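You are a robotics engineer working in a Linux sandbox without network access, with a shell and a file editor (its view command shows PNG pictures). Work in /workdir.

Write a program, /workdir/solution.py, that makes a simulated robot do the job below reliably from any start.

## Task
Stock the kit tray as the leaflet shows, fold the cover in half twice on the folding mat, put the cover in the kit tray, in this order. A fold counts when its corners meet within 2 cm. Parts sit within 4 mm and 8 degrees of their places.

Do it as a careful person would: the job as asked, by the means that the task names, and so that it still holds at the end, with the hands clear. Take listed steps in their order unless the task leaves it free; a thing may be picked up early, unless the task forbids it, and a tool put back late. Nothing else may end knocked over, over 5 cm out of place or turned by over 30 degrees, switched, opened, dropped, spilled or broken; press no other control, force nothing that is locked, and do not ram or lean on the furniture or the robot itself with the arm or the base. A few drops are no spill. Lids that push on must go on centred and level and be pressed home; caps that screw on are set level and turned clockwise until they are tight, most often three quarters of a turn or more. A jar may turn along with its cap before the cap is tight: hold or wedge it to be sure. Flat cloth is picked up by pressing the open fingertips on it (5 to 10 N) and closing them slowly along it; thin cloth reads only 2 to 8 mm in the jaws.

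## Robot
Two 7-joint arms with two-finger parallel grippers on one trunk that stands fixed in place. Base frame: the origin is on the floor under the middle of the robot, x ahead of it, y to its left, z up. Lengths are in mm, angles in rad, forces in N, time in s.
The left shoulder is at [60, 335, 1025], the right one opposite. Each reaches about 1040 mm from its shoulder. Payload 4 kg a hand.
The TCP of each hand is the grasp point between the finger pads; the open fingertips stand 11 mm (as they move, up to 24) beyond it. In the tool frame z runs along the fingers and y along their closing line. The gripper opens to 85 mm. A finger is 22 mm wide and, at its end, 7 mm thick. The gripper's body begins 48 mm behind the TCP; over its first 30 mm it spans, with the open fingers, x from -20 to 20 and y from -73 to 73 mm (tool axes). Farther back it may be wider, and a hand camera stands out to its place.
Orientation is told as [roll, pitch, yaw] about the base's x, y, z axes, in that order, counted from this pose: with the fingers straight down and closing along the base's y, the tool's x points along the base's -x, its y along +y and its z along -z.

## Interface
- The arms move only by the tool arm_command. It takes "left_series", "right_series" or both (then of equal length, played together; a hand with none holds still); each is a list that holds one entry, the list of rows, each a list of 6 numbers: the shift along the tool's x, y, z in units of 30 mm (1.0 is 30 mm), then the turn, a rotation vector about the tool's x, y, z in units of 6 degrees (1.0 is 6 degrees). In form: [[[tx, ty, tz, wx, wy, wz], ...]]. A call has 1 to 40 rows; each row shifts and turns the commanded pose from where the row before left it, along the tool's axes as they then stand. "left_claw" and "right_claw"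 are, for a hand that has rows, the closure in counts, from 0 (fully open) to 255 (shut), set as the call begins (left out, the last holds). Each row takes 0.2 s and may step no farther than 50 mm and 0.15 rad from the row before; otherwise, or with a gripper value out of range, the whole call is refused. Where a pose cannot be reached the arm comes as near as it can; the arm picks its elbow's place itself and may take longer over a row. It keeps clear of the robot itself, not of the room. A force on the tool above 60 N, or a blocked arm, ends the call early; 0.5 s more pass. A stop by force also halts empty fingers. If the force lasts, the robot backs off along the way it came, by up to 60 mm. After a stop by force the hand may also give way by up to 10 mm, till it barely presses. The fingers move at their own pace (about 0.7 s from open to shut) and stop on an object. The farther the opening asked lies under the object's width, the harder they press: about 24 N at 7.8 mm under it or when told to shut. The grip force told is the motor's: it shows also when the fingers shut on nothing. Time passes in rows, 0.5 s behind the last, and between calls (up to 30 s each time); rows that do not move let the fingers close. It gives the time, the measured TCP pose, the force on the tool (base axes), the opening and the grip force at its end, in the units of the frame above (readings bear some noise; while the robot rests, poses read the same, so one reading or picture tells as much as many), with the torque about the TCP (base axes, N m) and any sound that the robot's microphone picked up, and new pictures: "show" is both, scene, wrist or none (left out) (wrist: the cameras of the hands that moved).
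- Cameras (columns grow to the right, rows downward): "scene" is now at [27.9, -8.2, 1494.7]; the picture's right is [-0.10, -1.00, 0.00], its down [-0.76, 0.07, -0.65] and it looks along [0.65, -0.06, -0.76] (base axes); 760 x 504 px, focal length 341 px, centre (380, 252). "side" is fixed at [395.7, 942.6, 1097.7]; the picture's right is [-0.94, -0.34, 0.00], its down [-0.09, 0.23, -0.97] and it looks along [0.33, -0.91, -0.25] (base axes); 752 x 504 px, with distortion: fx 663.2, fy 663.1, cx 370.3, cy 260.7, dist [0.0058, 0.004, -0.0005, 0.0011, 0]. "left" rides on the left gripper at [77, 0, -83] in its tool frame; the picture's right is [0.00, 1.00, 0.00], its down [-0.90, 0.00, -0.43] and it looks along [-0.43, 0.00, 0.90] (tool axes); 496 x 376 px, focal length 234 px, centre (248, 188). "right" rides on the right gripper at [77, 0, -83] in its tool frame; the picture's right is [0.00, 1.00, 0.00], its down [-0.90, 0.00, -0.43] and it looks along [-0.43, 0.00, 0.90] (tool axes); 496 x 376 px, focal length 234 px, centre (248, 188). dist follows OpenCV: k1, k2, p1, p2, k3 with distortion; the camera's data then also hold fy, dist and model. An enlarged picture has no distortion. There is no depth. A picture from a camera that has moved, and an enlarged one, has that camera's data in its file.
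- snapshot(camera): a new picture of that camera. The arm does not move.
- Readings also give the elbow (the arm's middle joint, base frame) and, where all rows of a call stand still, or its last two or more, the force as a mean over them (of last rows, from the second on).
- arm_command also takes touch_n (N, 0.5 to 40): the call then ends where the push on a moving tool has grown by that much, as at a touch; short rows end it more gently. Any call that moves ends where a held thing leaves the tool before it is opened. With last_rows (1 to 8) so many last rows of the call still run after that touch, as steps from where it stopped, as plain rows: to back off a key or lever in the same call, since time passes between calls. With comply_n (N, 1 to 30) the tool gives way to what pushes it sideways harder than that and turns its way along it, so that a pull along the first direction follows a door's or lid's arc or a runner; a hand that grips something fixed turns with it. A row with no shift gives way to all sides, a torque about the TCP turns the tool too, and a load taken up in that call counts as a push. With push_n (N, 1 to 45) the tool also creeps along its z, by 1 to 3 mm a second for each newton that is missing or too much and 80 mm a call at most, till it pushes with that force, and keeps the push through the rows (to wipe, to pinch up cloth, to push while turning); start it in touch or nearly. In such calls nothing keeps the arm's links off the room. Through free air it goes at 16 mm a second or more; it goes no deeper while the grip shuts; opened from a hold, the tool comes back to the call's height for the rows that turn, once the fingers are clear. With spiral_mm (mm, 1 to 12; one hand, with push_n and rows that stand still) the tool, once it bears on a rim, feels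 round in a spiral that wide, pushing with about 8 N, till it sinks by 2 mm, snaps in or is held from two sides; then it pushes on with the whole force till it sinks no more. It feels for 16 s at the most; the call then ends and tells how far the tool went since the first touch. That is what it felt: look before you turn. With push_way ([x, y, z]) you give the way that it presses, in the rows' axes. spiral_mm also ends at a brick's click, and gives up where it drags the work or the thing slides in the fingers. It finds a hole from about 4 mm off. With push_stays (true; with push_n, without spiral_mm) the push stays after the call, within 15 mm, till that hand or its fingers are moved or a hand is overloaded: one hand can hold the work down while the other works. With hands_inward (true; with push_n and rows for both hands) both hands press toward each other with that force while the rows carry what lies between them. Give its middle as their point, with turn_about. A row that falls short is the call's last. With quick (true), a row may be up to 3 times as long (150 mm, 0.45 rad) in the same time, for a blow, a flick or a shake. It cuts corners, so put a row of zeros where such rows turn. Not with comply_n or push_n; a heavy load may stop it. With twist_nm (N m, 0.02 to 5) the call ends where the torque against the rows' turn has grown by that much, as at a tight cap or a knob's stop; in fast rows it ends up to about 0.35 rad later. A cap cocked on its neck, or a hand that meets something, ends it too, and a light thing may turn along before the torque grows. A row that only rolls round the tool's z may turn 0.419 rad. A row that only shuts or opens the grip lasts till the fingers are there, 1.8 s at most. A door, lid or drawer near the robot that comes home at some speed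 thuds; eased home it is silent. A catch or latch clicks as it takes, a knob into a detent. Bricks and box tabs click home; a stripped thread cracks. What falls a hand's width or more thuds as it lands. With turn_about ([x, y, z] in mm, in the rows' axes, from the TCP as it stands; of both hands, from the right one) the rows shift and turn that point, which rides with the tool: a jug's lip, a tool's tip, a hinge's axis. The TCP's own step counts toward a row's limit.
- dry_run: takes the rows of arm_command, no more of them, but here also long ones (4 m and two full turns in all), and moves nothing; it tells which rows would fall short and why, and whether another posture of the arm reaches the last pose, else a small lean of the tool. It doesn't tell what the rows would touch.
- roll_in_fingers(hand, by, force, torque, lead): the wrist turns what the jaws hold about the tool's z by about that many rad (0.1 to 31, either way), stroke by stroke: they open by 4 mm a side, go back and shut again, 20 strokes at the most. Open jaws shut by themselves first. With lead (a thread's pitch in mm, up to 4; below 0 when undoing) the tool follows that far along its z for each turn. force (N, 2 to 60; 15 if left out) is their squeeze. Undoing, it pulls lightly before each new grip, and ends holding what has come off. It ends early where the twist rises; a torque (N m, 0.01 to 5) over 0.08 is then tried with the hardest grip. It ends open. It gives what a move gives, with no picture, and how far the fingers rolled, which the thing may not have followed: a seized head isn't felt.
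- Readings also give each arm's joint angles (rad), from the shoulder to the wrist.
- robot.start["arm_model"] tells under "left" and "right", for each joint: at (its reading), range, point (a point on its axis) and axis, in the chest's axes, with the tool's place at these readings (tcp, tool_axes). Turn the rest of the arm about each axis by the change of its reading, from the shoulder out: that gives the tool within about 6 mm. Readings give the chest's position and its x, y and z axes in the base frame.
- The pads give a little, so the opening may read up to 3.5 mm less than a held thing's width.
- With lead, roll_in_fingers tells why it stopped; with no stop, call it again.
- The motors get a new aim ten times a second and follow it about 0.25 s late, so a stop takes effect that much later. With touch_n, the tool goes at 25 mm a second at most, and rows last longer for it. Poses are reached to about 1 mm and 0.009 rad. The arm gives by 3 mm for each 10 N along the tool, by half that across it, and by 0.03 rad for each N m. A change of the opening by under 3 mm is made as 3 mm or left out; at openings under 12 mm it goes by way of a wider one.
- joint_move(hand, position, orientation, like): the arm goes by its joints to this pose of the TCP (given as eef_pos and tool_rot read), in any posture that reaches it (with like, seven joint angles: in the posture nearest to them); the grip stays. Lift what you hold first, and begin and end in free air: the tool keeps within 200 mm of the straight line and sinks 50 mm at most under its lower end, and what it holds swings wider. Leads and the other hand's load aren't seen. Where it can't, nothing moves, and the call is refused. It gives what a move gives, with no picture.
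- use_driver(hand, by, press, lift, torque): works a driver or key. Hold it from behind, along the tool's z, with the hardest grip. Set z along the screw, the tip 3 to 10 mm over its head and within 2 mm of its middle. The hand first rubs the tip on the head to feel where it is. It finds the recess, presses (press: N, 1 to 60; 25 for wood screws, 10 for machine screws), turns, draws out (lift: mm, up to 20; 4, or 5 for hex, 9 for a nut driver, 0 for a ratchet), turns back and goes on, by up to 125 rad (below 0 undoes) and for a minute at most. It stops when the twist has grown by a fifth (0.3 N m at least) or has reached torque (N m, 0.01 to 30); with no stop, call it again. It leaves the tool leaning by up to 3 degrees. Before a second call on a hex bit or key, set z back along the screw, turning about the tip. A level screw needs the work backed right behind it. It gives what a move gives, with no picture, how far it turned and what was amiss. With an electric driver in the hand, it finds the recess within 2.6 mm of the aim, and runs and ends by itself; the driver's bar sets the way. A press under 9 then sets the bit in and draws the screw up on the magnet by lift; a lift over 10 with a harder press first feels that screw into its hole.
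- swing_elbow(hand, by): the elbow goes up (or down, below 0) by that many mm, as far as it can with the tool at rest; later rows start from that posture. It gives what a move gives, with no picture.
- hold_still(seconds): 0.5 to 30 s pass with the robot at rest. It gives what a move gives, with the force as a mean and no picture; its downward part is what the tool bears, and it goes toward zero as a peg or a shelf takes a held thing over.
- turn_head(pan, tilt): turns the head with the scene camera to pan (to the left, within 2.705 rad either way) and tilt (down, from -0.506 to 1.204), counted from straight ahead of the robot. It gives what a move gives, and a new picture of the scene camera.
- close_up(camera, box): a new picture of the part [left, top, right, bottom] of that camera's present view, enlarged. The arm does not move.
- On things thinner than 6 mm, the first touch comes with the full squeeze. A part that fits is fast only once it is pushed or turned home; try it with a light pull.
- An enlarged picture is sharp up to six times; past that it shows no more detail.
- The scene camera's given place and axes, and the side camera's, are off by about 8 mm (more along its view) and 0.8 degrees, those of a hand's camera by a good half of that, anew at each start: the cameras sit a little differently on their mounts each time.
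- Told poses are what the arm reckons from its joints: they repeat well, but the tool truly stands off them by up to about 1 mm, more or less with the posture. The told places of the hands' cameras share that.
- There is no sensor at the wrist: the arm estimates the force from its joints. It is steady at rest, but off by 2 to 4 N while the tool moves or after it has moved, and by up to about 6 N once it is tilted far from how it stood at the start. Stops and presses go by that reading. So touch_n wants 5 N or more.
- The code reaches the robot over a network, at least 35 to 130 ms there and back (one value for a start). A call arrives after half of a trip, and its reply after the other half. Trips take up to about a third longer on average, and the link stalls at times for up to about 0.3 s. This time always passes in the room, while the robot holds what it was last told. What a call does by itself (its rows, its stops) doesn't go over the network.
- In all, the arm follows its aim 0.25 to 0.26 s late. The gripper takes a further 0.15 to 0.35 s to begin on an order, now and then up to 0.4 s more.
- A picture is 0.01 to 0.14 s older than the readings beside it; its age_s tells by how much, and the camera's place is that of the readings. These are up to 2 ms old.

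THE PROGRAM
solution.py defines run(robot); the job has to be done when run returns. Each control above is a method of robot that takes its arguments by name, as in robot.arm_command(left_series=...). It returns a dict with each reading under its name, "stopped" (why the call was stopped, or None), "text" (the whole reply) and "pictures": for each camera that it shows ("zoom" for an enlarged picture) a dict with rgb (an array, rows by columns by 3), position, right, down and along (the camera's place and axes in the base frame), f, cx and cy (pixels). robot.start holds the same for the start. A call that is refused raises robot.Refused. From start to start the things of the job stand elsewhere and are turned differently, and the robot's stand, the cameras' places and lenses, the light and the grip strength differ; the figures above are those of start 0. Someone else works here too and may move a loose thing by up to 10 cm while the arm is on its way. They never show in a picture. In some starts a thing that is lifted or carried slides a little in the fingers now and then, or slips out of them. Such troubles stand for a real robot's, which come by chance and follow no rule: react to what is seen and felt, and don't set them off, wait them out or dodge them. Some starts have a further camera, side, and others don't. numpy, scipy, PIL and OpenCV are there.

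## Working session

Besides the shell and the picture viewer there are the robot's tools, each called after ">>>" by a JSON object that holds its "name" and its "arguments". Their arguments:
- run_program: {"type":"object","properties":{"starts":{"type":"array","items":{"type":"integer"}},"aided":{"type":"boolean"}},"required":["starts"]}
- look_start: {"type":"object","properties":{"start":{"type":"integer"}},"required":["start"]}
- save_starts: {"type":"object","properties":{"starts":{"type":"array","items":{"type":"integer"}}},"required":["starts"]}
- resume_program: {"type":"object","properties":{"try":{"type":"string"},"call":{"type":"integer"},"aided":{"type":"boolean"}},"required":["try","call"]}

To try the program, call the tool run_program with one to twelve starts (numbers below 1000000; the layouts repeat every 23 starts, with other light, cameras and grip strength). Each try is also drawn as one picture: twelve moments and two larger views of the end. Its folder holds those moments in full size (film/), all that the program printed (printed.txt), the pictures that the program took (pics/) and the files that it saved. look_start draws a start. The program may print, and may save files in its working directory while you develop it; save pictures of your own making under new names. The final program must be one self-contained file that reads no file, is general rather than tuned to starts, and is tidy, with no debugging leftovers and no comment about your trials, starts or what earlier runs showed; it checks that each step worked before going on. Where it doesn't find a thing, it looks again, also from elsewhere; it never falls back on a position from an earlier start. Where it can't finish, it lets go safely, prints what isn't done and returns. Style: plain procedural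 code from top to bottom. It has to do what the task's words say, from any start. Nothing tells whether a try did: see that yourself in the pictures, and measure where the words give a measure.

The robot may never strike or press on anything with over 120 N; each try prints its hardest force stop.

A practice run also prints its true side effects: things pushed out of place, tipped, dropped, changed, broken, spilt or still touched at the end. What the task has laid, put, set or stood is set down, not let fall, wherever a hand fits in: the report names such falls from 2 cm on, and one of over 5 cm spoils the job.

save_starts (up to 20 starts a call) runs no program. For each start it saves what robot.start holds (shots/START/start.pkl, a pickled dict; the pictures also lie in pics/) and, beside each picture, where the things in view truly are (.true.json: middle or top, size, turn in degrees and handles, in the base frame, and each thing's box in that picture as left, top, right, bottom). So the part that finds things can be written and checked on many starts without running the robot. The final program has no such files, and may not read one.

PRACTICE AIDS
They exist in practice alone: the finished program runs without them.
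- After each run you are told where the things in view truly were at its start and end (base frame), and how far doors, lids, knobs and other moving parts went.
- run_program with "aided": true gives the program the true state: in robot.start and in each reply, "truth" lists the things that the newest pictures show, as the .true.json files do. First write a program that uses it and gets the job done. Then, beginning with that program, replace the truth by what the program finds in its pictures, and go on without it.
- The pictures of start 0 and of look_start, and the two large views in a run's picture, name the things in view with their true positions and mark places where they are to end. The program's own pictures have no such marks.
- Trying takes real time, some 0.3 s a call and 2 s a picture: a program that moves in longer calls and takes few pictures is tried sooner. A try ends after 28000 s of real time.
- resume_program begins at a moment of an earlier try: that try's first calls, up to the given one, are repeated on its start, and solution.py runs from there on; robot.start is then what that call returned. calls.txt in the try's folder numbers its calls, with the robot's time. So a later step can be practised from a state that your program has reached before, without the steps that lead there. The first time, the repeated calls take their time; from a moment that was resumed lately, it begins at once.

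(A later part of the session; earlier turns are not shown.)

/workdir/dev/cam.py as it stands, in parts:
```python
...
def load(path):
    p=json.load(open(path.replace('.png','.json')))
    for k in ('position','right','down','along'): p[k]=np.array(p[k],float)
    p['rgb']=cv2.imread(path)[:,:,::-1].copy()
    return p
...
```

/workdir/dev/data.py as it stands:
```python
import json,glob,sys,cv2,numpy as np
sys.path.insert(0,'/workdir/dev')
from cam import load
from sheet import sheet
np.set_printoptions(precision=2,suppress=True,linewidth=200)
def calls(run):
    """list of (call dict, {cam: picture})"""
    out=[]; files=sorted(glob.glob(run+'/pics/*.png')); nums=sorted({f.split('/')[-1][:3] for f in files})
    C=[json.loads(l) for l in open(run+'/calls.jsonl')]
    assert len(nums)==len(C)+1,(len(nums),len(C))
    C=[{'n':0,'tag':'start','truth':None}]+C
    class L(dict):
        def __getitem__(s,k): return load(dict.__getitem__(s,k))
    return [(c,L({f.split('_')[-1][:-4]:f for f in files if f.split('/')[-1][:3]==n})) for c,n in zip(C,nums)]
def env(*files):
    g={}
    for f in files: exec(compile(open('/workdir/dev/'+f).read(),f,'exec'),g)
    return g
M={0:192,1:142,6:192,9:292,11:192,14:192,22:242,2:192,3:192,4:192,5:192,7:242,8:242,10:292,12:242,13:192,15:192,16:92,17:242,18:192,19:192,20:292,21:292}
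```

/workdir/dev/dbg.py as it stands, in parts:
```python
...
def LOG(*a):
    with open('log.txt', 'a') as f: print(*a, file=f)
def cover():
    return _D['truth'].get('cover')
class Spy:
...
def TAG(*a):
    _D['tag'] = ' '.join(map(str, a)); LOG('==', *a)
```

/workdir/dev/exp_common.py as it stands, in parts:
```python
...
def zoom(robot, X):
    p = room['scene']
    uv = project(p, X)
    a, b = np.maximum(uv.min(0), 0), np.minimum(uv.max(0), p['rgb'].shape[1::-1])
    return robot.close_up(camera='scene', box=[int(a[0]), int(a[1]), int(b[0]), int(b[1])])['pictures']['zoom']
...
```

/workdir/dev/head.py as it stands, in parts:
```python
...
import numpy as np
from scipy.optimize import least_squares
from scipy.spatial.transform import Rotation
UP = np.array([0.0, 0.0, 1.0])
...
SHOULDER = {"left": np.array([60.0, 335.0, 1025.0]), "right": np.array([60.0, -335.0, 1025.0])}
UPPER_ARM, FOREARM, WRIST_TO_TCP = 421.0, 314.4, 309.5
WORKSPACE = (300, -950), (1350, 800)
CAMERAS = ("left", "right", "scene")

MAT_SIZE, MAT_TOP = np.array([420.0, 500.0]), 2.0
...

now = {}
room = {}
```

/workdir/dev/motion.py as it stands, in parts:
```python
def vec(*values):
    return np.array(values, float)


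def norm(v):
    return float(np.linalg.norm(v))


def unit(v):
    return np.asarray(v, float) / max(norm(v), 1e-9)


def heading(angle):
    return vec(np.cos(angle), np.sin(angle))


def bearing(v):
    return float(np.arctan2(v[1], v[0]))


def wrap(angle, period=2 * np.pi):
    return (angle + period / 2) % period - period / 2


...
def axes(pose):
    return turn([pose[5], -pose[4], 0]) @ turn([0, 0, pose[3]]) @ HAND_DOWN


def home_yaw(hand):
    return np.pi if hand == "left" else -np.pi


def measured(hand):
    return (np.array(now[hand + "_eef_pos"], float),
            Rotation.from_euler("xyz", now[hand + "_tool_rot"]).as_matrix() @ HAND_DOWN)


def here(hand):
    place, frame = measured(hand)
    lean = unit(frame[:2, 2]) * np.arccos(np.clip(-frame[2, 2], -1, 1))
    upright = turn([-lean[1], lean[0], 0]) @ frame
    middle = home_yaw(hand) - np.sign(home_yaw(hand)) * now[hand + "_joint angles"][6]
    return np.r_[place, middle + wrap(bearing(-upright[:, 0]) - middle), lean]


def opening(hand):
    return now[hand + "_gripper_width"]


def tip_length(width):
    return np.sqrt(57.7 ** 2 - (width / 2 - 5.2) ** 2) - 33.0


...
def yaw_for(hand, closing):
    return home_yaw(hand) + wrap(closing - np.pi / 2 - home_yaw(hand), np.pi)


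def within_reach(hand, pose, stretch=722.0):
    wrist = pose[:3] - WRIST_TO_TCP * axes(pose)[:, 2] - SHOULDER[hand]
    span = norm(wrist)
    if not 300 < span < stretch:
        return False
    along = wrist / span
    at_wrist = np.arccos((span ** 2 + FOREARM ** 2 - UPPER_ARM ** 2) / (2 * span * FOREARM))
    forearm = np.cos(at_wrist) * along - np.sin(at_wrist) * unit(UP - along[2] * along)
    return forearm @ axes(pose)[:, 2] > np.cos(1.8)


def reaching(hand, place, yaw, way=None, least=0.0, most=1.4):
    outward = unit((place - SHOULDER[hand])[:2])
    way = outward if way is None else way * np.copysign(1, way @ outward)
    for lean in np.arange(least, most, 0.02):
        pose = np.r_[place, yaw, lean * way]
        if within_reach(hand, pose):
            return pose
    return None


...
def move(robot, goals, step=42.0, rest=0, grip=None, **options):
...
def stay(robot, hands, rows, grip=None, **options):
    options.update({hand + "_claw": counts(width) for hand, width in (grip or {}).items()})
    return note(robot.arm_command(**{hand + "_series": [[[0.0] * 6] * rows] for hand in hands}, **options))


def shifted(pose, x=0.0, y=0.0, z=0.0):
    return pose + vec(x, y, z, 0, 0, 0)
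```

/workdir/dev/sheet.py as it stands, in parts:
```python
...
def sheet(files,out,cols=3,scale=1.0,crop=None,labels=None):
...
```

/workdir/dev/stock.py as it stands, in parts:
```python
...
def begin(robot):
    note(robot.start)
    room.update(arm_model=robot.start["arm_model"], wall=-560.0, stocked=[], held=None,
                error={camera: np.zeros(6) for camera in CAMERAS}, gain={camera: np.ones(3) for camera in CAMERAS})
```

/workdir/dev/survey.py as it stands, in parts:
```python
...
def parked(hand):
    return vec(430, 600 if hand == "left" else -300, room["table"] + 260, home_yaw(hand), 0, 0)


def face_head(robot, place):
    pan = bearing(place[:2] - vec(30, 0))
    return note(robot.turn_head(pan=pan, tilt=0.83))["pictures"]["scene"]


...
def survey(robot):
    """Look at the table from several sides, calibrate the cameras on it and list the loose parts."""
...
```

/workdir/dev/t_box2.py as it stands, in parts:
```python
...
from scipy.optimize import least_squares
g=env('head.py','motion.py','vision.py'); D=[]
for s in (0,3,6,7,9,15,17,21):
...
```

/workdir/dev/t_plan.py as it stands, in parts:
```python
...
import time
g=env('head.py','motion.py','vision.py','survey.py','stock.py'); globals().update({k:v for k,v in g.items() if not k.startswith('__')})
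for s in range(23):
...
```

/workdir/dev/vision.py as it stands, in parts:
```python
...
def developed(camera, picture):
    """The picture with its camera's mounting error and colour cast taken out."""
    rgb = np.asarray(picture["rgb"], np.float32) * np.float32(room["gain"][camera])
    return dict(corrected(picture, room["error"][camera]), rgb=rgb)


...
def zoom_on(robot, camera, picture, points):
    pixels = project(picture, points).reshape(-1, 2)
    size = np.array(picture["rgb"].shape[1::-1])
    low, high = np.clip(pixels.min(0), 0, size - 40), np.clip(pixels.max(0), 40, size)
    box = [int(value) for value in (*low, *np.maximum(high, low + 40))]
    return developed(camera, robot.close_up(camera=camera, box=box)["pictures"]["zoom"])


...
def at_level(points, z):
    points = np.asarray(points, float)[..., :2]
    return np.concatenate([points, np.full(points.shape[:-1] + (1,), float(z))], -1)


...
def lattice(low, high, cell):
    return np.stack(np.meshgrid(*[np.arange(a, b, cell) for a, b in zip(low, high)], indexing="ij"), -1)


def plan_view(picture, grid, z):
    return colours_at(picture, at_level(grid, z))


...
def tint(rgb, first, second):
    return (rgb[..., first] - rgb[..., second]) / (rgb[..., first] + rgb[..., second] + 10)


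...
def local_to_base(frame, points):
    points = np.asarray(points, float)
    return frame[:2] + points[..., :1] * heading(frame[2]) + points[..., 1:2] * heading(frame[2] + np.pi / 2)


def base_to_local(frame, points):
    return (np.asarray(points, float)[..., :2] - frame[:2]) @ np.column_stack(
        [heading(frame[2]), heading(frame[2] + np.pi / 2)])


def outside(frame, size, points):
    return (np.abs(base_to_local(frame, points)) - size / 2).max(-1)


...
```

View /tmp/a.png

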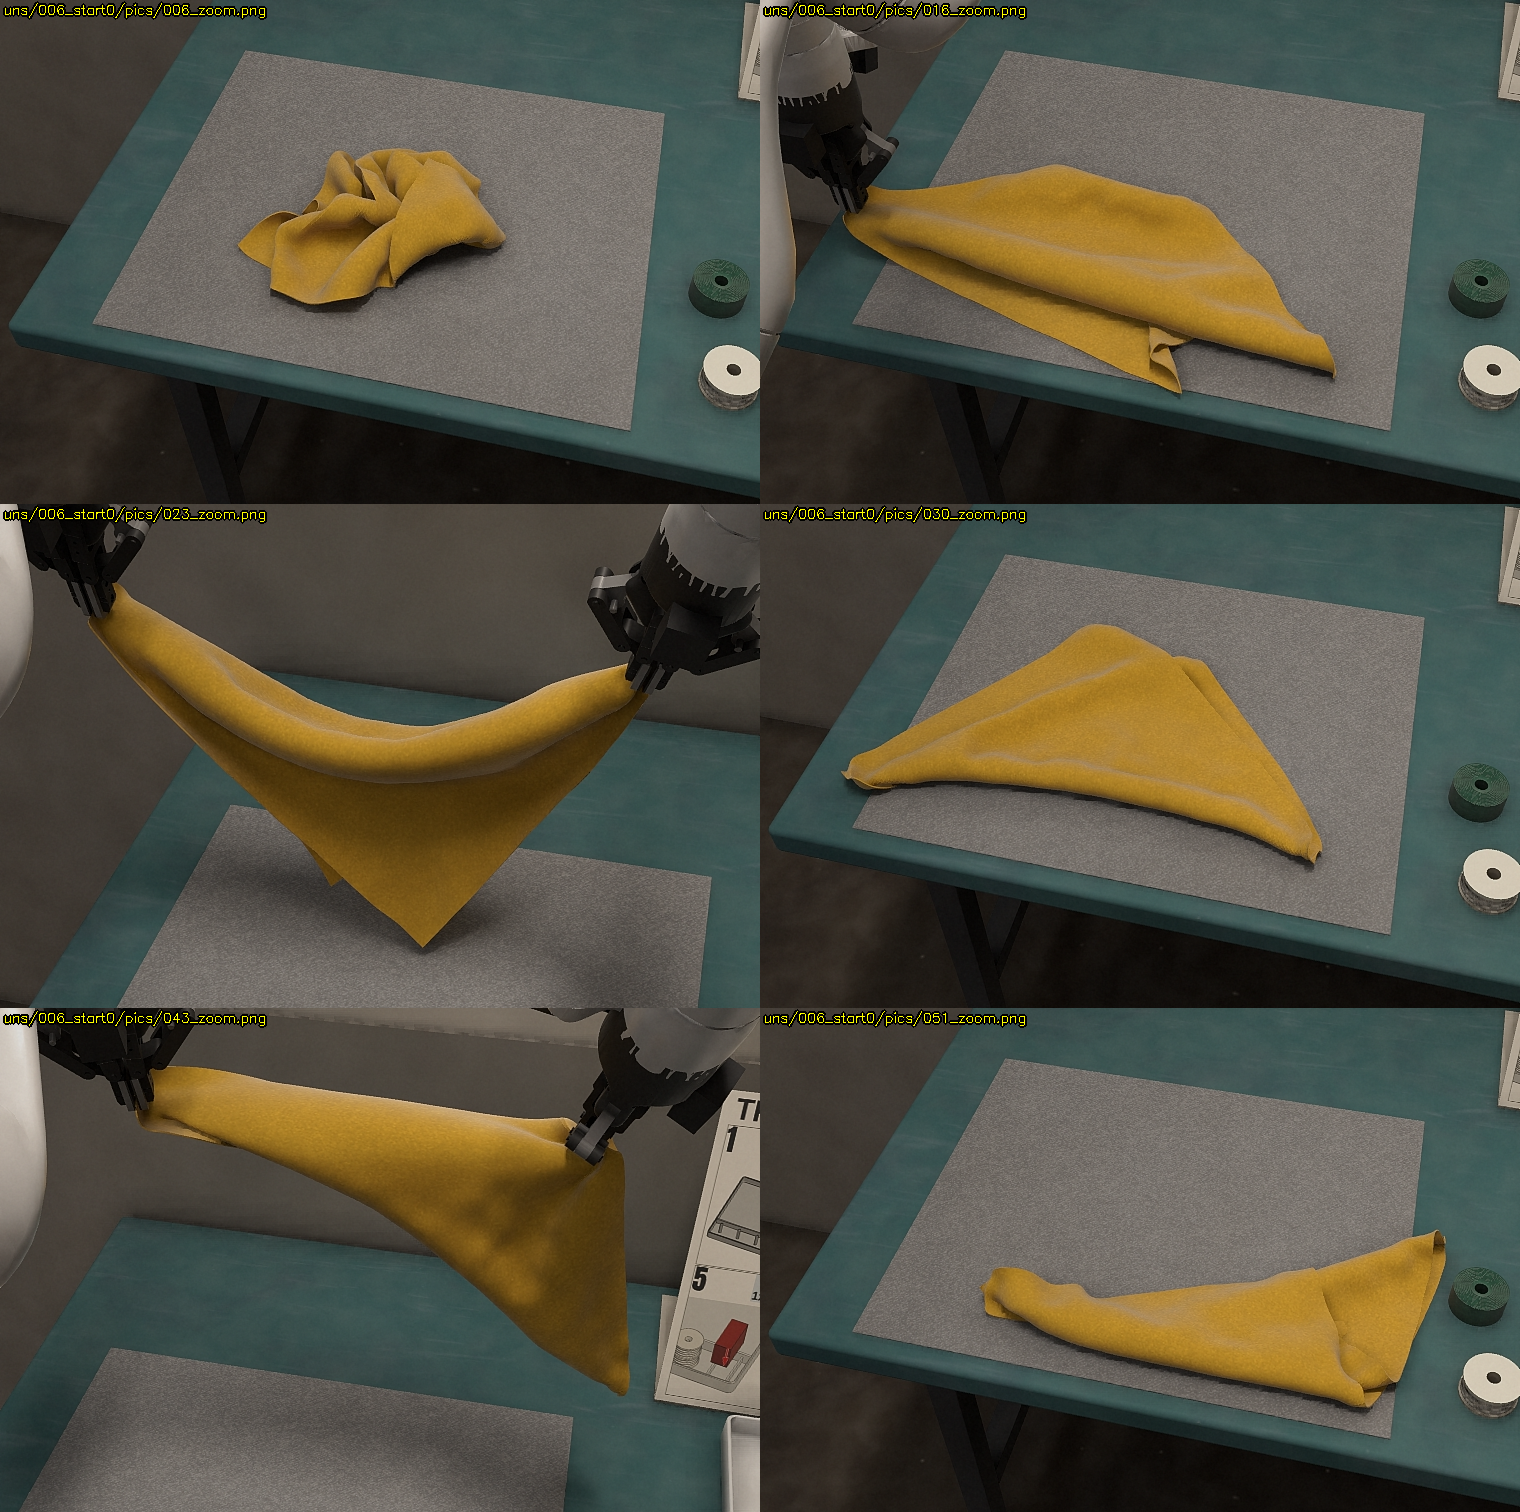

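```bash
cd /workdir/dev && python3 - <<'EOF'
s=open('motion.py').read()
s=s.replace('''def reaching(hand, place, yaw, way=None, least=0.0, most=1.4):
''','''def reaching(hand, place, yaw, way=None, least=0.0, most=1.4, tip=0.0):
    """The least leaning pose that brings the point this far beyond the TCP to the place, or None."""
''').replace('''        pose = np.r_[place, yaw, lean * way]
''','''        pose = np.r_[place, yaw, lean * way]
        pose[:3] -= tip * axes(pose)[:, 2]
''')
open('motion.py','w').write(s)
s=open('head.py').read()
s=s.replace('''CAMERAS = ("left", "right", "scene")
''','''HANDS, CAMERAS = ("left", "right"), ("left", "right", "scene")
''').replace('''
now = {}''','''COVER_SIZE, PINCH_OPENING = np.array([320.0, 400.0]), 36.0

now = {}''')
open('head.py','w').write(s)
EOF
cat > cloth.py <<'EOF'


def mat_top():
    return room["table"] + MAT_TOP


def is_cover(rgb):
    return (tint(rgb, 0, 2) > 0.27) & (tint(rgb, 1, 2) > 0.2) & (abs(tint(rgb, 0, 1) - 0.14) < 0.14)


def cover_outline(picture, low, high):
    """The cover's outline on the mat's level, anticlockwise with a point every 2 mm, or None."""
    grid = lattice(low, high, 1.0)
    yellow = np.uint8(is_cover(cv2.blur(plan_view(picture, grid, mat_top() + 1.5), (3, 3))))
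    contours = cv2.findContours(cv2.morphologyEx(yellow, cv2.MORPH_OPEN, np.ones((3, 3))), cv2.RETR_EXTERNAL, cv2.CHAIN_APPROX_NONE)[0]
    contour = max(contours, key=cv2.contourArea, default=None)
    if contour is None or cv2.contourArea(contour) < 1500:
        return None
    points = grid[contour[:, 0, 1], contour[:, 0, 0]]
    points = sum(np.roll(points, shift, axis=0) for shift in range(-2, 3)) / 5
    points = points[::1 if cv2.contourArea(np.float32(points), oriented=True) > 0 else -1]
    run = np.r_[0, np.cumsum(np.linalg.norm(np.diff(points, axis=0), axis=1))]
    return np.column_stack([np.interp(np.arange(0, run[-1], 2.0), run, values) for values in points.T])


def area(outline):
    return cv2.contourArea(np.float32(outline))


def cross(a, b):
    return a[..., 0] * b[..., 1] - a[..., 1] * b[..., 0]


def tips_of(outline):
    """The outline's pointed places: where they are, their two legs, and how far they are from a crisp right angle."""
    back, ahead = np.roll(outline, 10, axis=0) - outline, np.roll(outline, -10, axis=0) - outline
    angles, tips = np.arctan2(cross(ahead, back), (ahead * back).sum(1)) % (2 * np.pi), []
    for index in np.flatnonzero((angles < 2.3) & (angles == minimum_filter1d(angles, 21, mode="wrap"))):
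        legs, middles, bend = [], [], 0.0
        for side in (-1, 1):
            points = outline[(index + side * np.arange(4, 26)) % len(outline)]
            way, across = np.linalg.svd(points - points.mean(0))[2]
            legs.append(way * np.sign(way @ (points[-1] - points[0])))
            middles.append(points.mean(0))
            bend += np.std(points @ across)
        apex = middles[0] + legs[0] * cross(middles[1] - middles[0], legs[1]) / (cross(legs[0], legs[1]) + 1e-9)
        blunt = norm(apex - outline[index])
        flaw = bend / 3 + max(blunt - 2, 0) / 8 + abs(np.arccos(legs[0] @ legs[1]) - np.pi / 2) / 0.5
        tips.append(dict(place=apex if blunt < 5 else outline[index], legs=legs, flaw=min(flaw, 3),
                         outward=-unit(unit(back[index]) + unit(ahead[index]))))
    return tips


def view_cover(robot):
    """The cover's outline as the scene camera shows it, looking wider if it is not wholly on the mat."""
    for spare in (40, 250):
        low, high = room["mat"][:2] - MAT_SIZE / 2 - spare, room["mat"][:2] + MAT_SIZE / 2 + spare + 30
        picture = zoom_on(robot, "scene", room["scene"], at_level([low, high, (low[0], high[1]), (high[0], low[1])], mat_top()))
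        outline = cover_outline(picture, low, high)
        if outline is not None and (spare > 40 or (outline.min(0) > low + 3).all() and (outline.max(0) < high - 4).all()):
            return outline
    raise RuntimeError("the cover was not found")


def see_cover(robot):
    move(robot, {hand: parked(hand) for hand in HANDS}, grip={hand: PINCH_OPENING for hand in HANDS})
    return view_cover(robot)


def rectangle_of(outline):
    """Frame and size of the smallest rectangle round the outline, and the widest gap at its corners."""
    centre, size, degrees = cv2.minAreaRect(np.float32(outline))
    frame = np.r_[centre, wrap(np.radians(degrees), np.pi / 2)]
    size = np.ptp(base_to_local(frame, outline), axis=0)
    corners = local_to_base(frame, lattice((-1, -1), (2, 2), 2).reshape(-1, 2) * size / 2)
    return frame, size, np.linalg.norm(corners[:, None] - outline, axis=-1).min(1).max()


def plan_pinch(hand, place, outward, closing=None):
    """Cost and pose for pinching a tip or an edge: one finger on the mat beside it, the other on the cloth."""
    best = np.inf, None
    closing = bearing(outward) if closing is None else closing
    for way in closing + 0.2 * np.arange(-8, 9):
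        off = wrap(way - bearing(outward))
        across = heading(way + np.pi / 2)
        spot = place - (9 + 3 * np.cos(2 * off)) * heading(way) + 14 * np.clip(off / 0.7, -1, 1) * across
        if abs(off) > 1.25 or abs(way - closing) > best[0]:
            continue
        pose = reaching(hand, at_level(spot, mat_top() + 55), yaw_for(hand, way), across, most=0.8, tip=tip_length(PINCH_OPENING))
        if pose is not None and abs(way - closing) + 1.5 * norm(pose[4:]) < best[0]:
            lean = norm(pose[4:])
            best = abs(way - closing) + 1.5 * lean, shifted(pose, *unit(pose[4:]) * min(30 * lean, 6), 11 * np.sin(lean) - 55)
    return best


def arms_gap(poses):
    """The least distance between the two hands and forearms, with the elbows up."""
    lines = []
    for hand, pose in poses.items():
        wrist = pose[:3] - WRIST_TO_TCP * axes(pose)[:, 2]
        lines.append(np.r_[np.linspace(pose[:3], wrist, 8), np.linspace(wrist, wrist - FOREARM * forearm_way(hand, wrist), 8)])
    return np.linalg.norm(lines[0][:, None] - lines[1], axis=-1).min()


def grips_cloth(hand):
    return 0.7 < opening(hand) < 14


def pinch(robot, poses):
    """Press the open fingertips on the cloth and close them; True if each hand holds it."""
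    if not move(robot, {hand: [shifted(pose, z=55), shifted(pose, z=6)] for hand, pose in poses.items()},
                grip={hand: PINCH_OPENING for hand in poses}):
        return False
    for hand, pose in poses.items():
        press = dict(push_n=7, push_way=(axes(pose).T @ -UP).tolist())
        stay(robot, [hand], 2, **press)
        stay(robot, [hand], 4, grip={hand: 0}, **press)
        SHOW(robot, hand)
    return all(grips_cloth(hand) for hand in poses)


def held_at(hand, place, height, yaw):
    """The pose that holds the pinched cloth this high over the mat."""
    return reaching(hand, at_level(place, mat_top() + height), yaw, tip=tip_length(0))


def pinch_point(hand):
    place, tool = measured(hand)
    return place + tip_length(0) * tool[:, 2]


def carry_cloth(robot, routes, **options):
    """Move the pinches along (x, y, height, yaw) routes; True if that worked and the cloth is still held."""
    goals = {hand: [held_at(hand, point[:2], *point[2:]) for point in route] for hand, route in routes.items()}
    if any(pose is None for poses in goals.values() for pose in poses):
        LOG('no reach', routes)
        return False
    return move(robot, goals, **options) and all(grips_cloth(hand) for hand in routes)


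def release(robot, hands):
    stay(robot, hands, 4, grip={hand: PINCH_OPENING for hand in hands})
    SHOW(robot, *hands)
    move(robot, {hand: held_at(hand, pinch_point(hand), max(90, pinch_point(hand)[2] - mat_top()), here(hand)[3]) for hand in hands})


def put_back(robot):
    """Lower whatever the hands still hold of the cover onto the mat, and let go."""
    for hand in HANDS:
        if not grips_cloth(hand) or all(grips_cloth(other) for other in HANDS) and hand == "right":
            release(robot, [hand])
            move(robot, {hand: parked(hand)})
    for hand in filter(grips_cloth, HANDS):
        x, y, yaw = room["mat"][0] - 40, room["mat"][1] - 60, here(hand)[3]
        carry_cloth(robot, {hand: [(*pinch_point(hand)[:2], 400, yaw), (x, y, 450, yaw), (x, y, 20, yaw)]})
        release(robot, [hand])


def trail_out(robot, outline):
    """Hang the cover from the left hand and trail it over the mat; its last tip is a corner, which the right hand takes."""
    middle = outline.mean(0)
    tips = tips_of(outline) + [dict(place=point, outward=unit(point - middle), flaw=4) for point in outline[::40]]
    plans = [(plan_pinch("left", tip["place"], tip["outward"]), tip["flaw"]) for tip in tips]
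    (_, pose), _ = min(plans, key=lambda plan: plan[0][0] + plan[1] + CHANCE.random())
    if pose is None or not pinch(robot, {"left": pose}):
        return False
    x, y = room["mat"][0] - 60, min(room["mat"][1] - 220, 10)
    route = [(*pinch_point("left")[:2], 150, pose[3]), (x, y + 40, 540, np.pi)]
    if not carry_cloth(robot, {"left": route}, rest=4):
        return False
    route = [(x, y + dy, height, np.pi) for dy, height in ((-10, 500), (130, 380), (340, 190), (480, 70))]
    if not carry_cloth(robot, {"left": route}, step=35):
        return False
    outline = view_cover(robot)
    end = outline[np.argmin(outline[:, 1])]
    tip = min(tips_of(outline), key=lambda tip: norm(tip["place"] - end), default=None)
    if tip is None or norm(tip["place"] - end) > 30:
        tip = dict(place=end, outward=vec(0, -1))
    LOG('trailing', tip)
    pose = plan_pinch("right", tip["place"], tip["outward"])[1]
    return pose is not None and pinch(robot, {"right": pose})


def take_edge(robot, outline, last):
    """Pinch the two tips that look most like the ends of one edge, but not the two that were held last."""
    tips, options = tips_of(outline), []
    for first in tips:
        for second in tips:
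            line = second["place"] - first["place"]
            fit = min(abs(norm(line) - COVER_SIZE[1] + 6) / 18, abs(norm(line) - COVER_SIZE[0] + 6) / 18 + 0.7)
            known = [any(norm(tip["place"] - point) < 50 for point in last) for tip in (first, second)]
            if fit < 3 and line[1] < 100 and not all(known):
                flaws = [tip["flaw"] + min(3 * min(norm(leg - way) for leg in tip["legs"]), 2)
                         for tip, way in ((first, unit(line)), (second, -unit(line)))]
                options.append((fit + sum(min(flaw, 1.5) if was else flaw for flaw, was in zip(flaws, known)), first, second))
    best = 7, None
    for cost, first, second in sorted(options, key=lambda option: option[0])[:6]:
        poses, across = {}, bearing(second["place"] - first["place"]) + np.pi / 2
        for hand, tip in zip(HANDS, (first, second)):
            off = wrap(across - bearing(tip["outward"]), np.pi)
            effort, poses[hand] = plan_pinch(hand, tip["place"], tip["outward"], bearing(tip["outward"]) + np.clip(off, -0.9, 0.9))
            cost += effort / 2
        if cost < best[0] and arms_gap(poses) > 150:
            best = cost, poses, first, second
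    LOG('tips', [(np.int32(t["place"]).tolist(), round(t["flaw"], 1)) for t in tips], 'best', round(best[0], 1), [t["place"] for t in best[2:]])
    return best[1] is not None and pinch(robot, best[1])


def lay_out(robot, square):
    """Draw the cover taut between the hands and drag it up over the table's near edge onto the mat."""
    points = {hand: pinch_point(hand)[:2] for hand in HANDS}
    line = points["left"] - points["right"]
    yaws = {hand: here(hand)[3] + wrap(np.pi / 2 - bearing(line)) for hand in HANDS}
    yaws = {hand: yaw + square * wrap(np.pi / 2 - yaw, np.pi) for hand, yaw in yaws.items()}
    yaws = {hand: np.sign(home_yaw(hand)) * np.clip(np.sign(home_yaw(hand)) * yaw, 0.8, 5.4) for hand, yaw in yaws.items()}
    near, middle = room["mat"][0] - MAT_SIZE[0] / 2, room["mat"][1] - 30

    def abreast(width, *points):
        return {hand: [(near + x, middle + side * width / 2, height, yaws[hand]) for x, height in points]
                for hand, side in zip(HANDS, (1, -1))}

    width = norm(line) - 30
    routes = {hand: [(*points[hand] - side * 10 * unit(line), 110, here(hand)[3])] + route
              for (hand, route), side in zip(abreast(width, (60, 400)).items(), (1, -1))}
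    if not carry_cloth(robot, routes, rest=2):
        return None
    carry_cloth(robot, abreast(530, (60, 400)), step=3, touch_n=5)
    width = norm(pinch_point("left") - pinch_point("right")) - 8
    LOG('width', width)
    if not (all(map(grips_cloth, HANDS)) and carry_cloth(robot, abreast(width, (60, 400)), rest=2)):
        return None
    zoom_on(robot, "scene", room["scene"], [(near + 60, middle + y, mat_top() + z) for y in (-300, 300) for z in (0, 440)])
    far = 380 if width < 335 else 305
    carry_cloth(robot, abreast(width, (-110, 400), (-110, 110), (far - 130, 60), (far - 25, 20)), step=35)
    if not (all(map(grips_cloth, HANDS)) and carry_cloth(robot, abreast(width, (far, 4)), step=10)):
        return None
    held = [pinch_point(hand)[:2] for hand in HANDS]
    release(robot, HANDS)
    return held


def spread_cover(robot):
    """Open the cover until it lies flat on the mat, square to the robot; gives its frame and size."""
    last, streak = None, 0
    for attempt in range(ROUNDS):
        TAG('spread', attempt)
        outline = see_cover(robot)
        frame, size, gap = rectangle_of(outline)
        LOG('rect', frame, size, 'gap %.1f area %.3f' % (gap, area(outline) / COVER_SIZE.prod()))
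        if gap < 12 and np.abs(np.sort(size) - COVER_SIZE).max() < 14 and outside(room["mat"], MAT_SIZE, outline).max() < 12:
            return frame, size
        if last is not None and streak < 4 and take_edge(robot, outline, last):
            last, streak = lay_out(robot, True), streak + 1
        elif not any(map(grips_cloth, HANDS)) and trail_out(robot, outline):
            last, streak = lay_out(robot, False), 0
        else:
            last = None
        if last is None:
            put_back(robot)
    raise RuntimeError("the cover could not be spread out")


def fold_over(robot, spots, outward, shift):
    """Pinch the cover's edge at the spots and lay it over to where the shift leads."""
    poses = {hand: plan_pinch(hand, spot, outward)[1] for hand, spot in spots.items()}
    if any(pose is None for pose in poses.values()) or not pinch(robot, poses):
        return False
    starts, length = {hand: pinch_point(hand)[:2] for hand in spots}, norm(shift) - 40
    arc = [(0.04, 0.1), (0.25, 0.3), (0.5, 0.42), (0.75, 0.3), (0.93, 0.1)]
    routes = {hand: [(*start + unit(shift) * length * part, length * height, poses[hand][3]) for part, height in arc]
              for hand, start in starts.items()}
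    if not carry_cloth(robot, routes, step=25):
        return False
    SHOW(robot, *spots)
    done = carry_cloth(robot, {hand: [(*start + unit(shift) * length, 7, poses[hand][3])] for hand, start in starts.items()}, step=10, rest=1)
    release(robot, list(spots))
    return done
EOF
python3 - <<'EOF'
s=open('/workdir/dev/motion.py').read()
old=s[s.index('def within_reach'):s.index('def reaching')]
new='''def forearm_way(hand, wrist):
    span, along = norm(wrist - SHOULDER[hand]), unit(wrist - SHOULDER[hand])
    at_wrist = np.arccos(np.clip((span ** 2 + FOREARM ** 2 - UPPER_ARM ** 2) / (2 * span * FOREARM), -1, 1))
    return np.cos(at_wrist) * along - np.sin(at_wrist) * unit(UP - along[2] * along)


def within_reach(hand, pose):
    fingers = axes(pose)[:, 2]
    wrist = pose[:3] - WRIST_TO_TCP * fingers
    return 300 < norm(wrist - SHOULDER[hand]) < 722 and forearm_way(hand, wrist) @ fingers > np.cos(1.8)


'''
open('/workdir/dev/motion.py','w').write(s.replace(old,new))
s=open('/workdir/dev/head.py').read()
s=s.replace('from scipy.optimize','from scipy.ndimage import minimum_filter1d\nfrom scipy.optimize').replace('\nnow = {}','CHANCE = np.random.default_rng(1)\n\nnow = {}')
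open('/workdir/dev/head.py','w').write(s)
EOF
cat >> dbg.py <<'EOF'
def SHOW(robot, *hands):
    for h in hands: robot.snapshot(camera=h)
EOF
cat > exp5.py <<'EOF'


ROUNDS = 6
def run(robot):
    robot = Spy(robot); begin(robot)
    try:
        survey(robot)
        LOG('ROOM', {k: v for k, v in room.items() if k not in ('arm_model', 'scene')})
        room["scene"] = developed("scene", face_head(robot, room["mat"][:2] - vec(0, 30)))
        LOG(cover())
        frame, size = spread_cover(robot)
        TAG('fold 1')
        fold_over(robot, {h: local_to_base(frame, (-size[0] / 2, s * (size[1] / 2 - 15))) for h, s in zip(HANDS, (1, -1))}, -heading(frame[2]), size[0] * heading(frame[2]))
        frame, size, gap = rectangle_of(see_cover(robot)); LOG('rect', frame, size, gap)
        TAG('fold 2')
        left = heading(frame[2] + np.pi / 2)
        fold_over(robot, {'left': local_to_base(frame, (size[0] * 0.1, size[1] / 2))}, left, -size[1] * left)
        frame, size, gap = rectangle_of(see_cover(robot)); LOG('rect', frame, size, gap)
    except RuntimeError as e:
        print('not done', e)
EOF
cat > t_tips.py <<'EOF'
from data import *
from cam import load
g=env('head.py','motion.py','vision.py','survey.py','cloth.py'); room=g['room']; ims=[]
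for s,n in ((0,6),(0,16),(0,30),(0,51),(5,16),(6,16),(9,16),(5,6)):
    fs=sorted(glob.glob('/workdir/runs/006_start%d/pics/*zoom.png'%s)); f=min(fs,key=lambda f:abs(int(f.split('/')[-1][:3])-n))
    pic=load(f); pic['rgb']=np.float32(pic['rgb']); room.update(table=740.,mat=np.array([718,M[s],0.]))
    low,high=room['mat'][:2]-(250,290),room['mat'][:2]+(280,320)
    o=g['cover_outline'](pic,low,high); im=np.uint8(g['plan_view'](pic,g['lattice'](low,high,1.),743.5))[:,:,::-1].copy()
    P=lambda p:tuple(np.int32(p-low)[::-1].tolist())
    cv2.polylines(im,[np.int32(o-low)[:,::-1].copy()],True,(255,0,0),1)
    for t in g['tips_of'](o):
        cv2.line(im,P(t['place']),P(t['place']+20*t['outward']),(0,0,255),1); cv2.putText(im,'%.1f'%t['flaw'],P(t['place']+25*t['outward']),0,.5,(255,255,255))
    ims.append(im); print(g['rectangle_of'](o))
sheet(ims,'/tmp/a.png',4,0.7)
EOF
python3 t_tips.py
```

```text
(array([701.96, 236.2 ,   0.71]), array([195.15, 257.47]), np.float64(65.56692766617063))
(array([646.21, 249.34,  -0.26]), array([215.94, 522.49]), np.float64(125.81050309894809))
(array([699.91, 253.79,   0.03]), array([272.4 , 464.84]), np.float64(150.13233893157084))
(array([594.55, 105.29,   0.34]), array([195.79, 461.68]), np.float64(127.93356575720419))
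(array([660.46, 251.03,  -0.26]), array([254.83, 446.54]), np.float64(182.5731699185938))
(array([598.24, 244.12,   0.32]), array([247.56, 470.15]), np.float64(185.37926142025526))
(array([653.54, 357.46,  -0.28]), array([181.01, 421.3 ]), np.float64(89.5822326890652))
(array([660.5 , 264.87,  -0.41]), array([223.95, 230.21]), np.float64(78.24345528365484))
```

View /tmp/a.png

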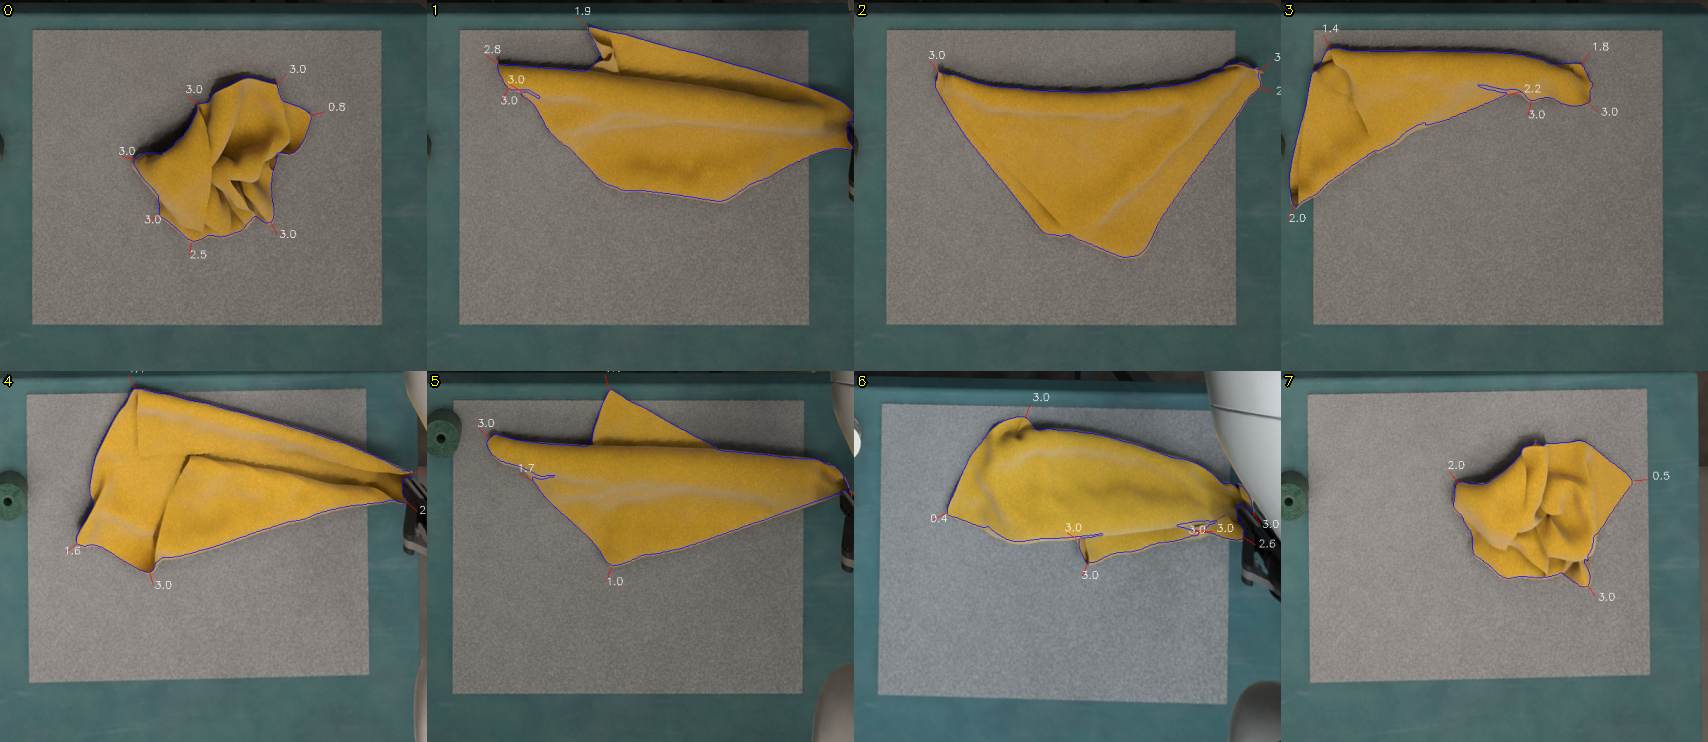

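```bash
cd /workdir/dev && sed -i 's/(tint(rgb, 0, 2) > 0.27) & (tint(rgb, 1, 2) > 0.2) & (abs(tint(rgb, 0, 1) - 0.14) < 0.14)/(tint(rgb, 0, 2) > 0.2) \& (tint(rgb, 1, 2) > 0.14) \& (abs(tint(rgb, 0, 1) - 0.13) < 0.15)/' cloth.py && cat > t_mock.py <<'EOF'
# kinematic mock: checks that the cloth routines run and stay in reach
from data import *
from cam import load
import pickle
g=env('head.py','motion.py','vision.py','survey.py','cloth.py'); room=g['room']; now=g['now']
from scipy.spatial.transform import Rotation
g.update(LOG=print,TAG=print,SHOW=lambda *a:None)
P={'left':np.array([430,600,1000,np.pi,0,0.]),'right':np.array([430,-300,1000,-np.pi,0,0.])}; W={'left':36,'right':36}
g['here']=lambda h:P[h].copy(); g['measured']=lambda h:(P[h][:3].copy(),g['axes'](P[h])); g['opening']=lambda h:W[h]
def move(robot,goals,grip=None,**k):
    for h,p in goals.items():
        p=np.atleast_2d(p)
        for q in p:
            if not g['within_reach'](h,q): print('UNREACH',h,q)
        P[h]=p[-1].astype(float) if 'touch_n' not in k else P[h]+np.r_[0,20 if h=='left' else -20,0,0,0,0]
        if V: print('   ',h,p.round(1).tolist())
    for h,w in (grip or {}).items(): W[h]=max(w,2)
    return True
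def stay(robot,hs,n,grip=None,**k):
    for h,w in (grip or {}).items(): W[h]=max(w,2)
g.update(move=move,stay=stay,zoom_on=lambda *a:None); V=0
for m in (92,192,292):
    room.update(table=740.,mat=np.array([718,m,0.]),scene=None)
    def out(s,n):
        f='/workdir/runs/006_start%d/pics/%03d_zoom.png'%(s,n); pic=load(f); pic['rgb']=np.float32(pic['rgb'])
        return g['cover_outline'](pic,np.array([460,-100]),np.array([1000,510]))+(0,m-192)
    g['view_cover']=lambda r:out(0,16)
    print(m,g['trail_out'](None,out(0,6)),g['lay_out'](None,False))
    print(g['take_edge'](None,out(0,30),[np.array([555,m-150]),np.array([550,m+290])]),g['lay_out'](None,True)); g['put_back'](None)
    V=m==292
    print(g['fold_over'](None,{'left':np.array([515,m+155.]),'right':np.array([515,m-215.])},np.array([-1.,0]),np.array([320.,0])))
    print(g['fold_over'](None,{'left':np.array([770,m+170.])},np.array([0,1.]),np.array([0,-400.])))
EOF
python3 t_mock.py && cd .. && dev/mk.sh dev/head.py dev/motion.py dev/dbg.py dev/vision.py dev/survey.py dev/stock.py dev/cloth.py dev/exp5.py
```

```text
trailing {'place': array([555.42, -98.11]), 'legs': [array([0.07, 1.  ]), array([0.87, 0.5 ])], 'flaw': np.float64(2.133990673985412), 'outward': array([-0.72, -0.69])}
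width 453.68122178896965
92 True [array([813.  , 288.84]), array([ 813.  , -164.84])]
tips [([569, -77], 3), ([569, 382], 3)] best 7 []
False None
True
True
trailing {'place': array([555.42,   1.89]), 'legs': [array([0.07, 1.  ]), array([0.87, 0.5 ])], 'flaw': np.float64(2.1339906739854078), 'outward': array([-0.72, -0.69])}
width 453.68122178896965
192 True [array([813.  , 388.84]), array([813.  , -64.84])]
tips [([569, 22], 3), ([569, 482], 3)] best 7 []
False None
True
True
trailing {'place': array([555.42, 101.89]), 'legs': [array([0.07, 1.  ]), array([0.87, 0.5 ])], 'flaw': np.float64(2.133990673985412), 'outward': array([-0.72, -0.69])}
width 393.2485020734214
292 True [array([813.  , 458.62]), array([813.  ,  65.38])]
tips [([569, 122], 3), ([569, 582], 3)] best 7 []
False None
    left [[527.0, 447.0, 820.3, 1.6, 0.0, 0.0], [527.0, 447.0, 771.3, 1.6, 0.0, 0.0]]
    right [[527.0, 77.0, 820.3, -4.7, 0.0, 0.0], [527.0, 77.0, 771.3, -4.7, 0.0, 0.0]]
    left [[538.2, 447.0, 794.5, 1.6, 0.0, 0.0], [597.0, 447.0, 850.5, 1.6, 0.0, 0.0], [667.0, 447.0, 884.1, 1.6, 0.0, 0.0], [737.0, 447.0, 850.5, 1.6, 0.0, 0.0], [786.0, 446.8, 794.4, 1.6, 0.1, 0.0]]
    right [[538.2, 77.0, 794.5, -4.7, 0.0, 0.0], [597.0, 77.0, 850.5, -4.7, 0.0, 0.0], [665.0, 75.6, 883.9, -4.7, 0.1, 0.1], [731.6, 73.7, 849.6, -4.7, 0.2, 0.1], [779.9, 72.8, 792.9, -4.7, 0.3, 0.2]]
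    left [[804.1, 446.6, 773.3, 1.6, 0.1, 0.0]]
    right [[798.3, 72.2, 771.3, -4.7, 0.4, 0.2]]
    left [[803.6, 446.5, 856.2, 1.6, 0.1, 0.0]]
    right [[797.9, 72.0, 854.1, -4.7, 0.4, 0.2]]
True
    left [[770.1, 450.0, 820.5, 3.1, 0.0, -0.0], [770.1, 450.0, 771.5, 3.1, 0.0, -0.0]]
    left [[770.1, 435.5, 802.5, 3.1, 0.0, 0.0], [769.6, 360.0, 874.4, 3.1, 0.0, 0.0], [768.7, 270.2, 917.6, 3.1, 0.1, -0.0], [768.7, 180.4, 874.4, 3.1, 0.1, -0.0], [768.3, 115.9, 802.3, 3.1, 0.1, -0.0]]
    left [[768.3, 90.8, 773.3, 3.1, 0.1, -0.0]]
    left [[767.4, 91.1, 856.2, 3.1, 0.1, -0.0]]
True
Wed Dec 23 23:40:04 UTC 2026
```

```bash
cd /workdir/dev && python3 - <<'EOF'
s=open('cloth.py').read()
old=s[s.index('    back, ahead = np.roll'):s.index('        legs, middles, bend')]
new='''    angles, tips = 0, []
    for span in (20, 10):
        back, ahead = np.roll(outline, span, axis=0) - outline, np.roll(outline, -span, axis=0) - outline
        angles = angles + np.arctan2(cross(ahead, back), (ahead * back).sum(1)) % (2 * np.pi) / 2
    for index in np.flatnonzero((angles < 2.45) & (angles == minimum_filter1d(angles, 25, mode="wrap"))):
'''
open('cloth.py','w').write(s.replace(old,new))
EOF
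python3 t_mock.py | grep -E 'tips|UNREACH|reach' ; cd .. && dev/mk.sh dev/head.py dev/motion.py dev/dbg.py dev/vision.py dev/survey.py dev/stock.py dev/cloth.py dev/exp5.py
```

```text
tips [([569, -77], 3), ([802, 73], np.float64(2.2)), ([833, 207], np.float64(1.8)), ([569, 382], 3)] best 5.6 [array([833.89, 207.77]), array([569.91, -77.21])]
UNREACH left [817.37 198.54 822.73   4.04   0.26   0.33]
tips [([569, 22], 3), ([802, 173], np.float64(2.2)), ([833, 307], np.float64(1.8)), ([569, 482], 3)] best 5.5 [array([833.89, 307.77]), array([569.91,  22.79])]
UNREACH left [819.55 301.29 822.31   4.04   0.16   0.2 ]
tips [([569, 122], 3), ([802, 273], np.float64(2.2)), ([833, 407], np.float64(1.8)), ([569, 582], 3)] best 5.4 [array([833.89, 407.77]), array([569.91, 122.79])]
UNREACH left [819.75 398.26 822.47   4.24   0.14   0.27]
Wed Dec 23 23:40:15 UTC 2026
```

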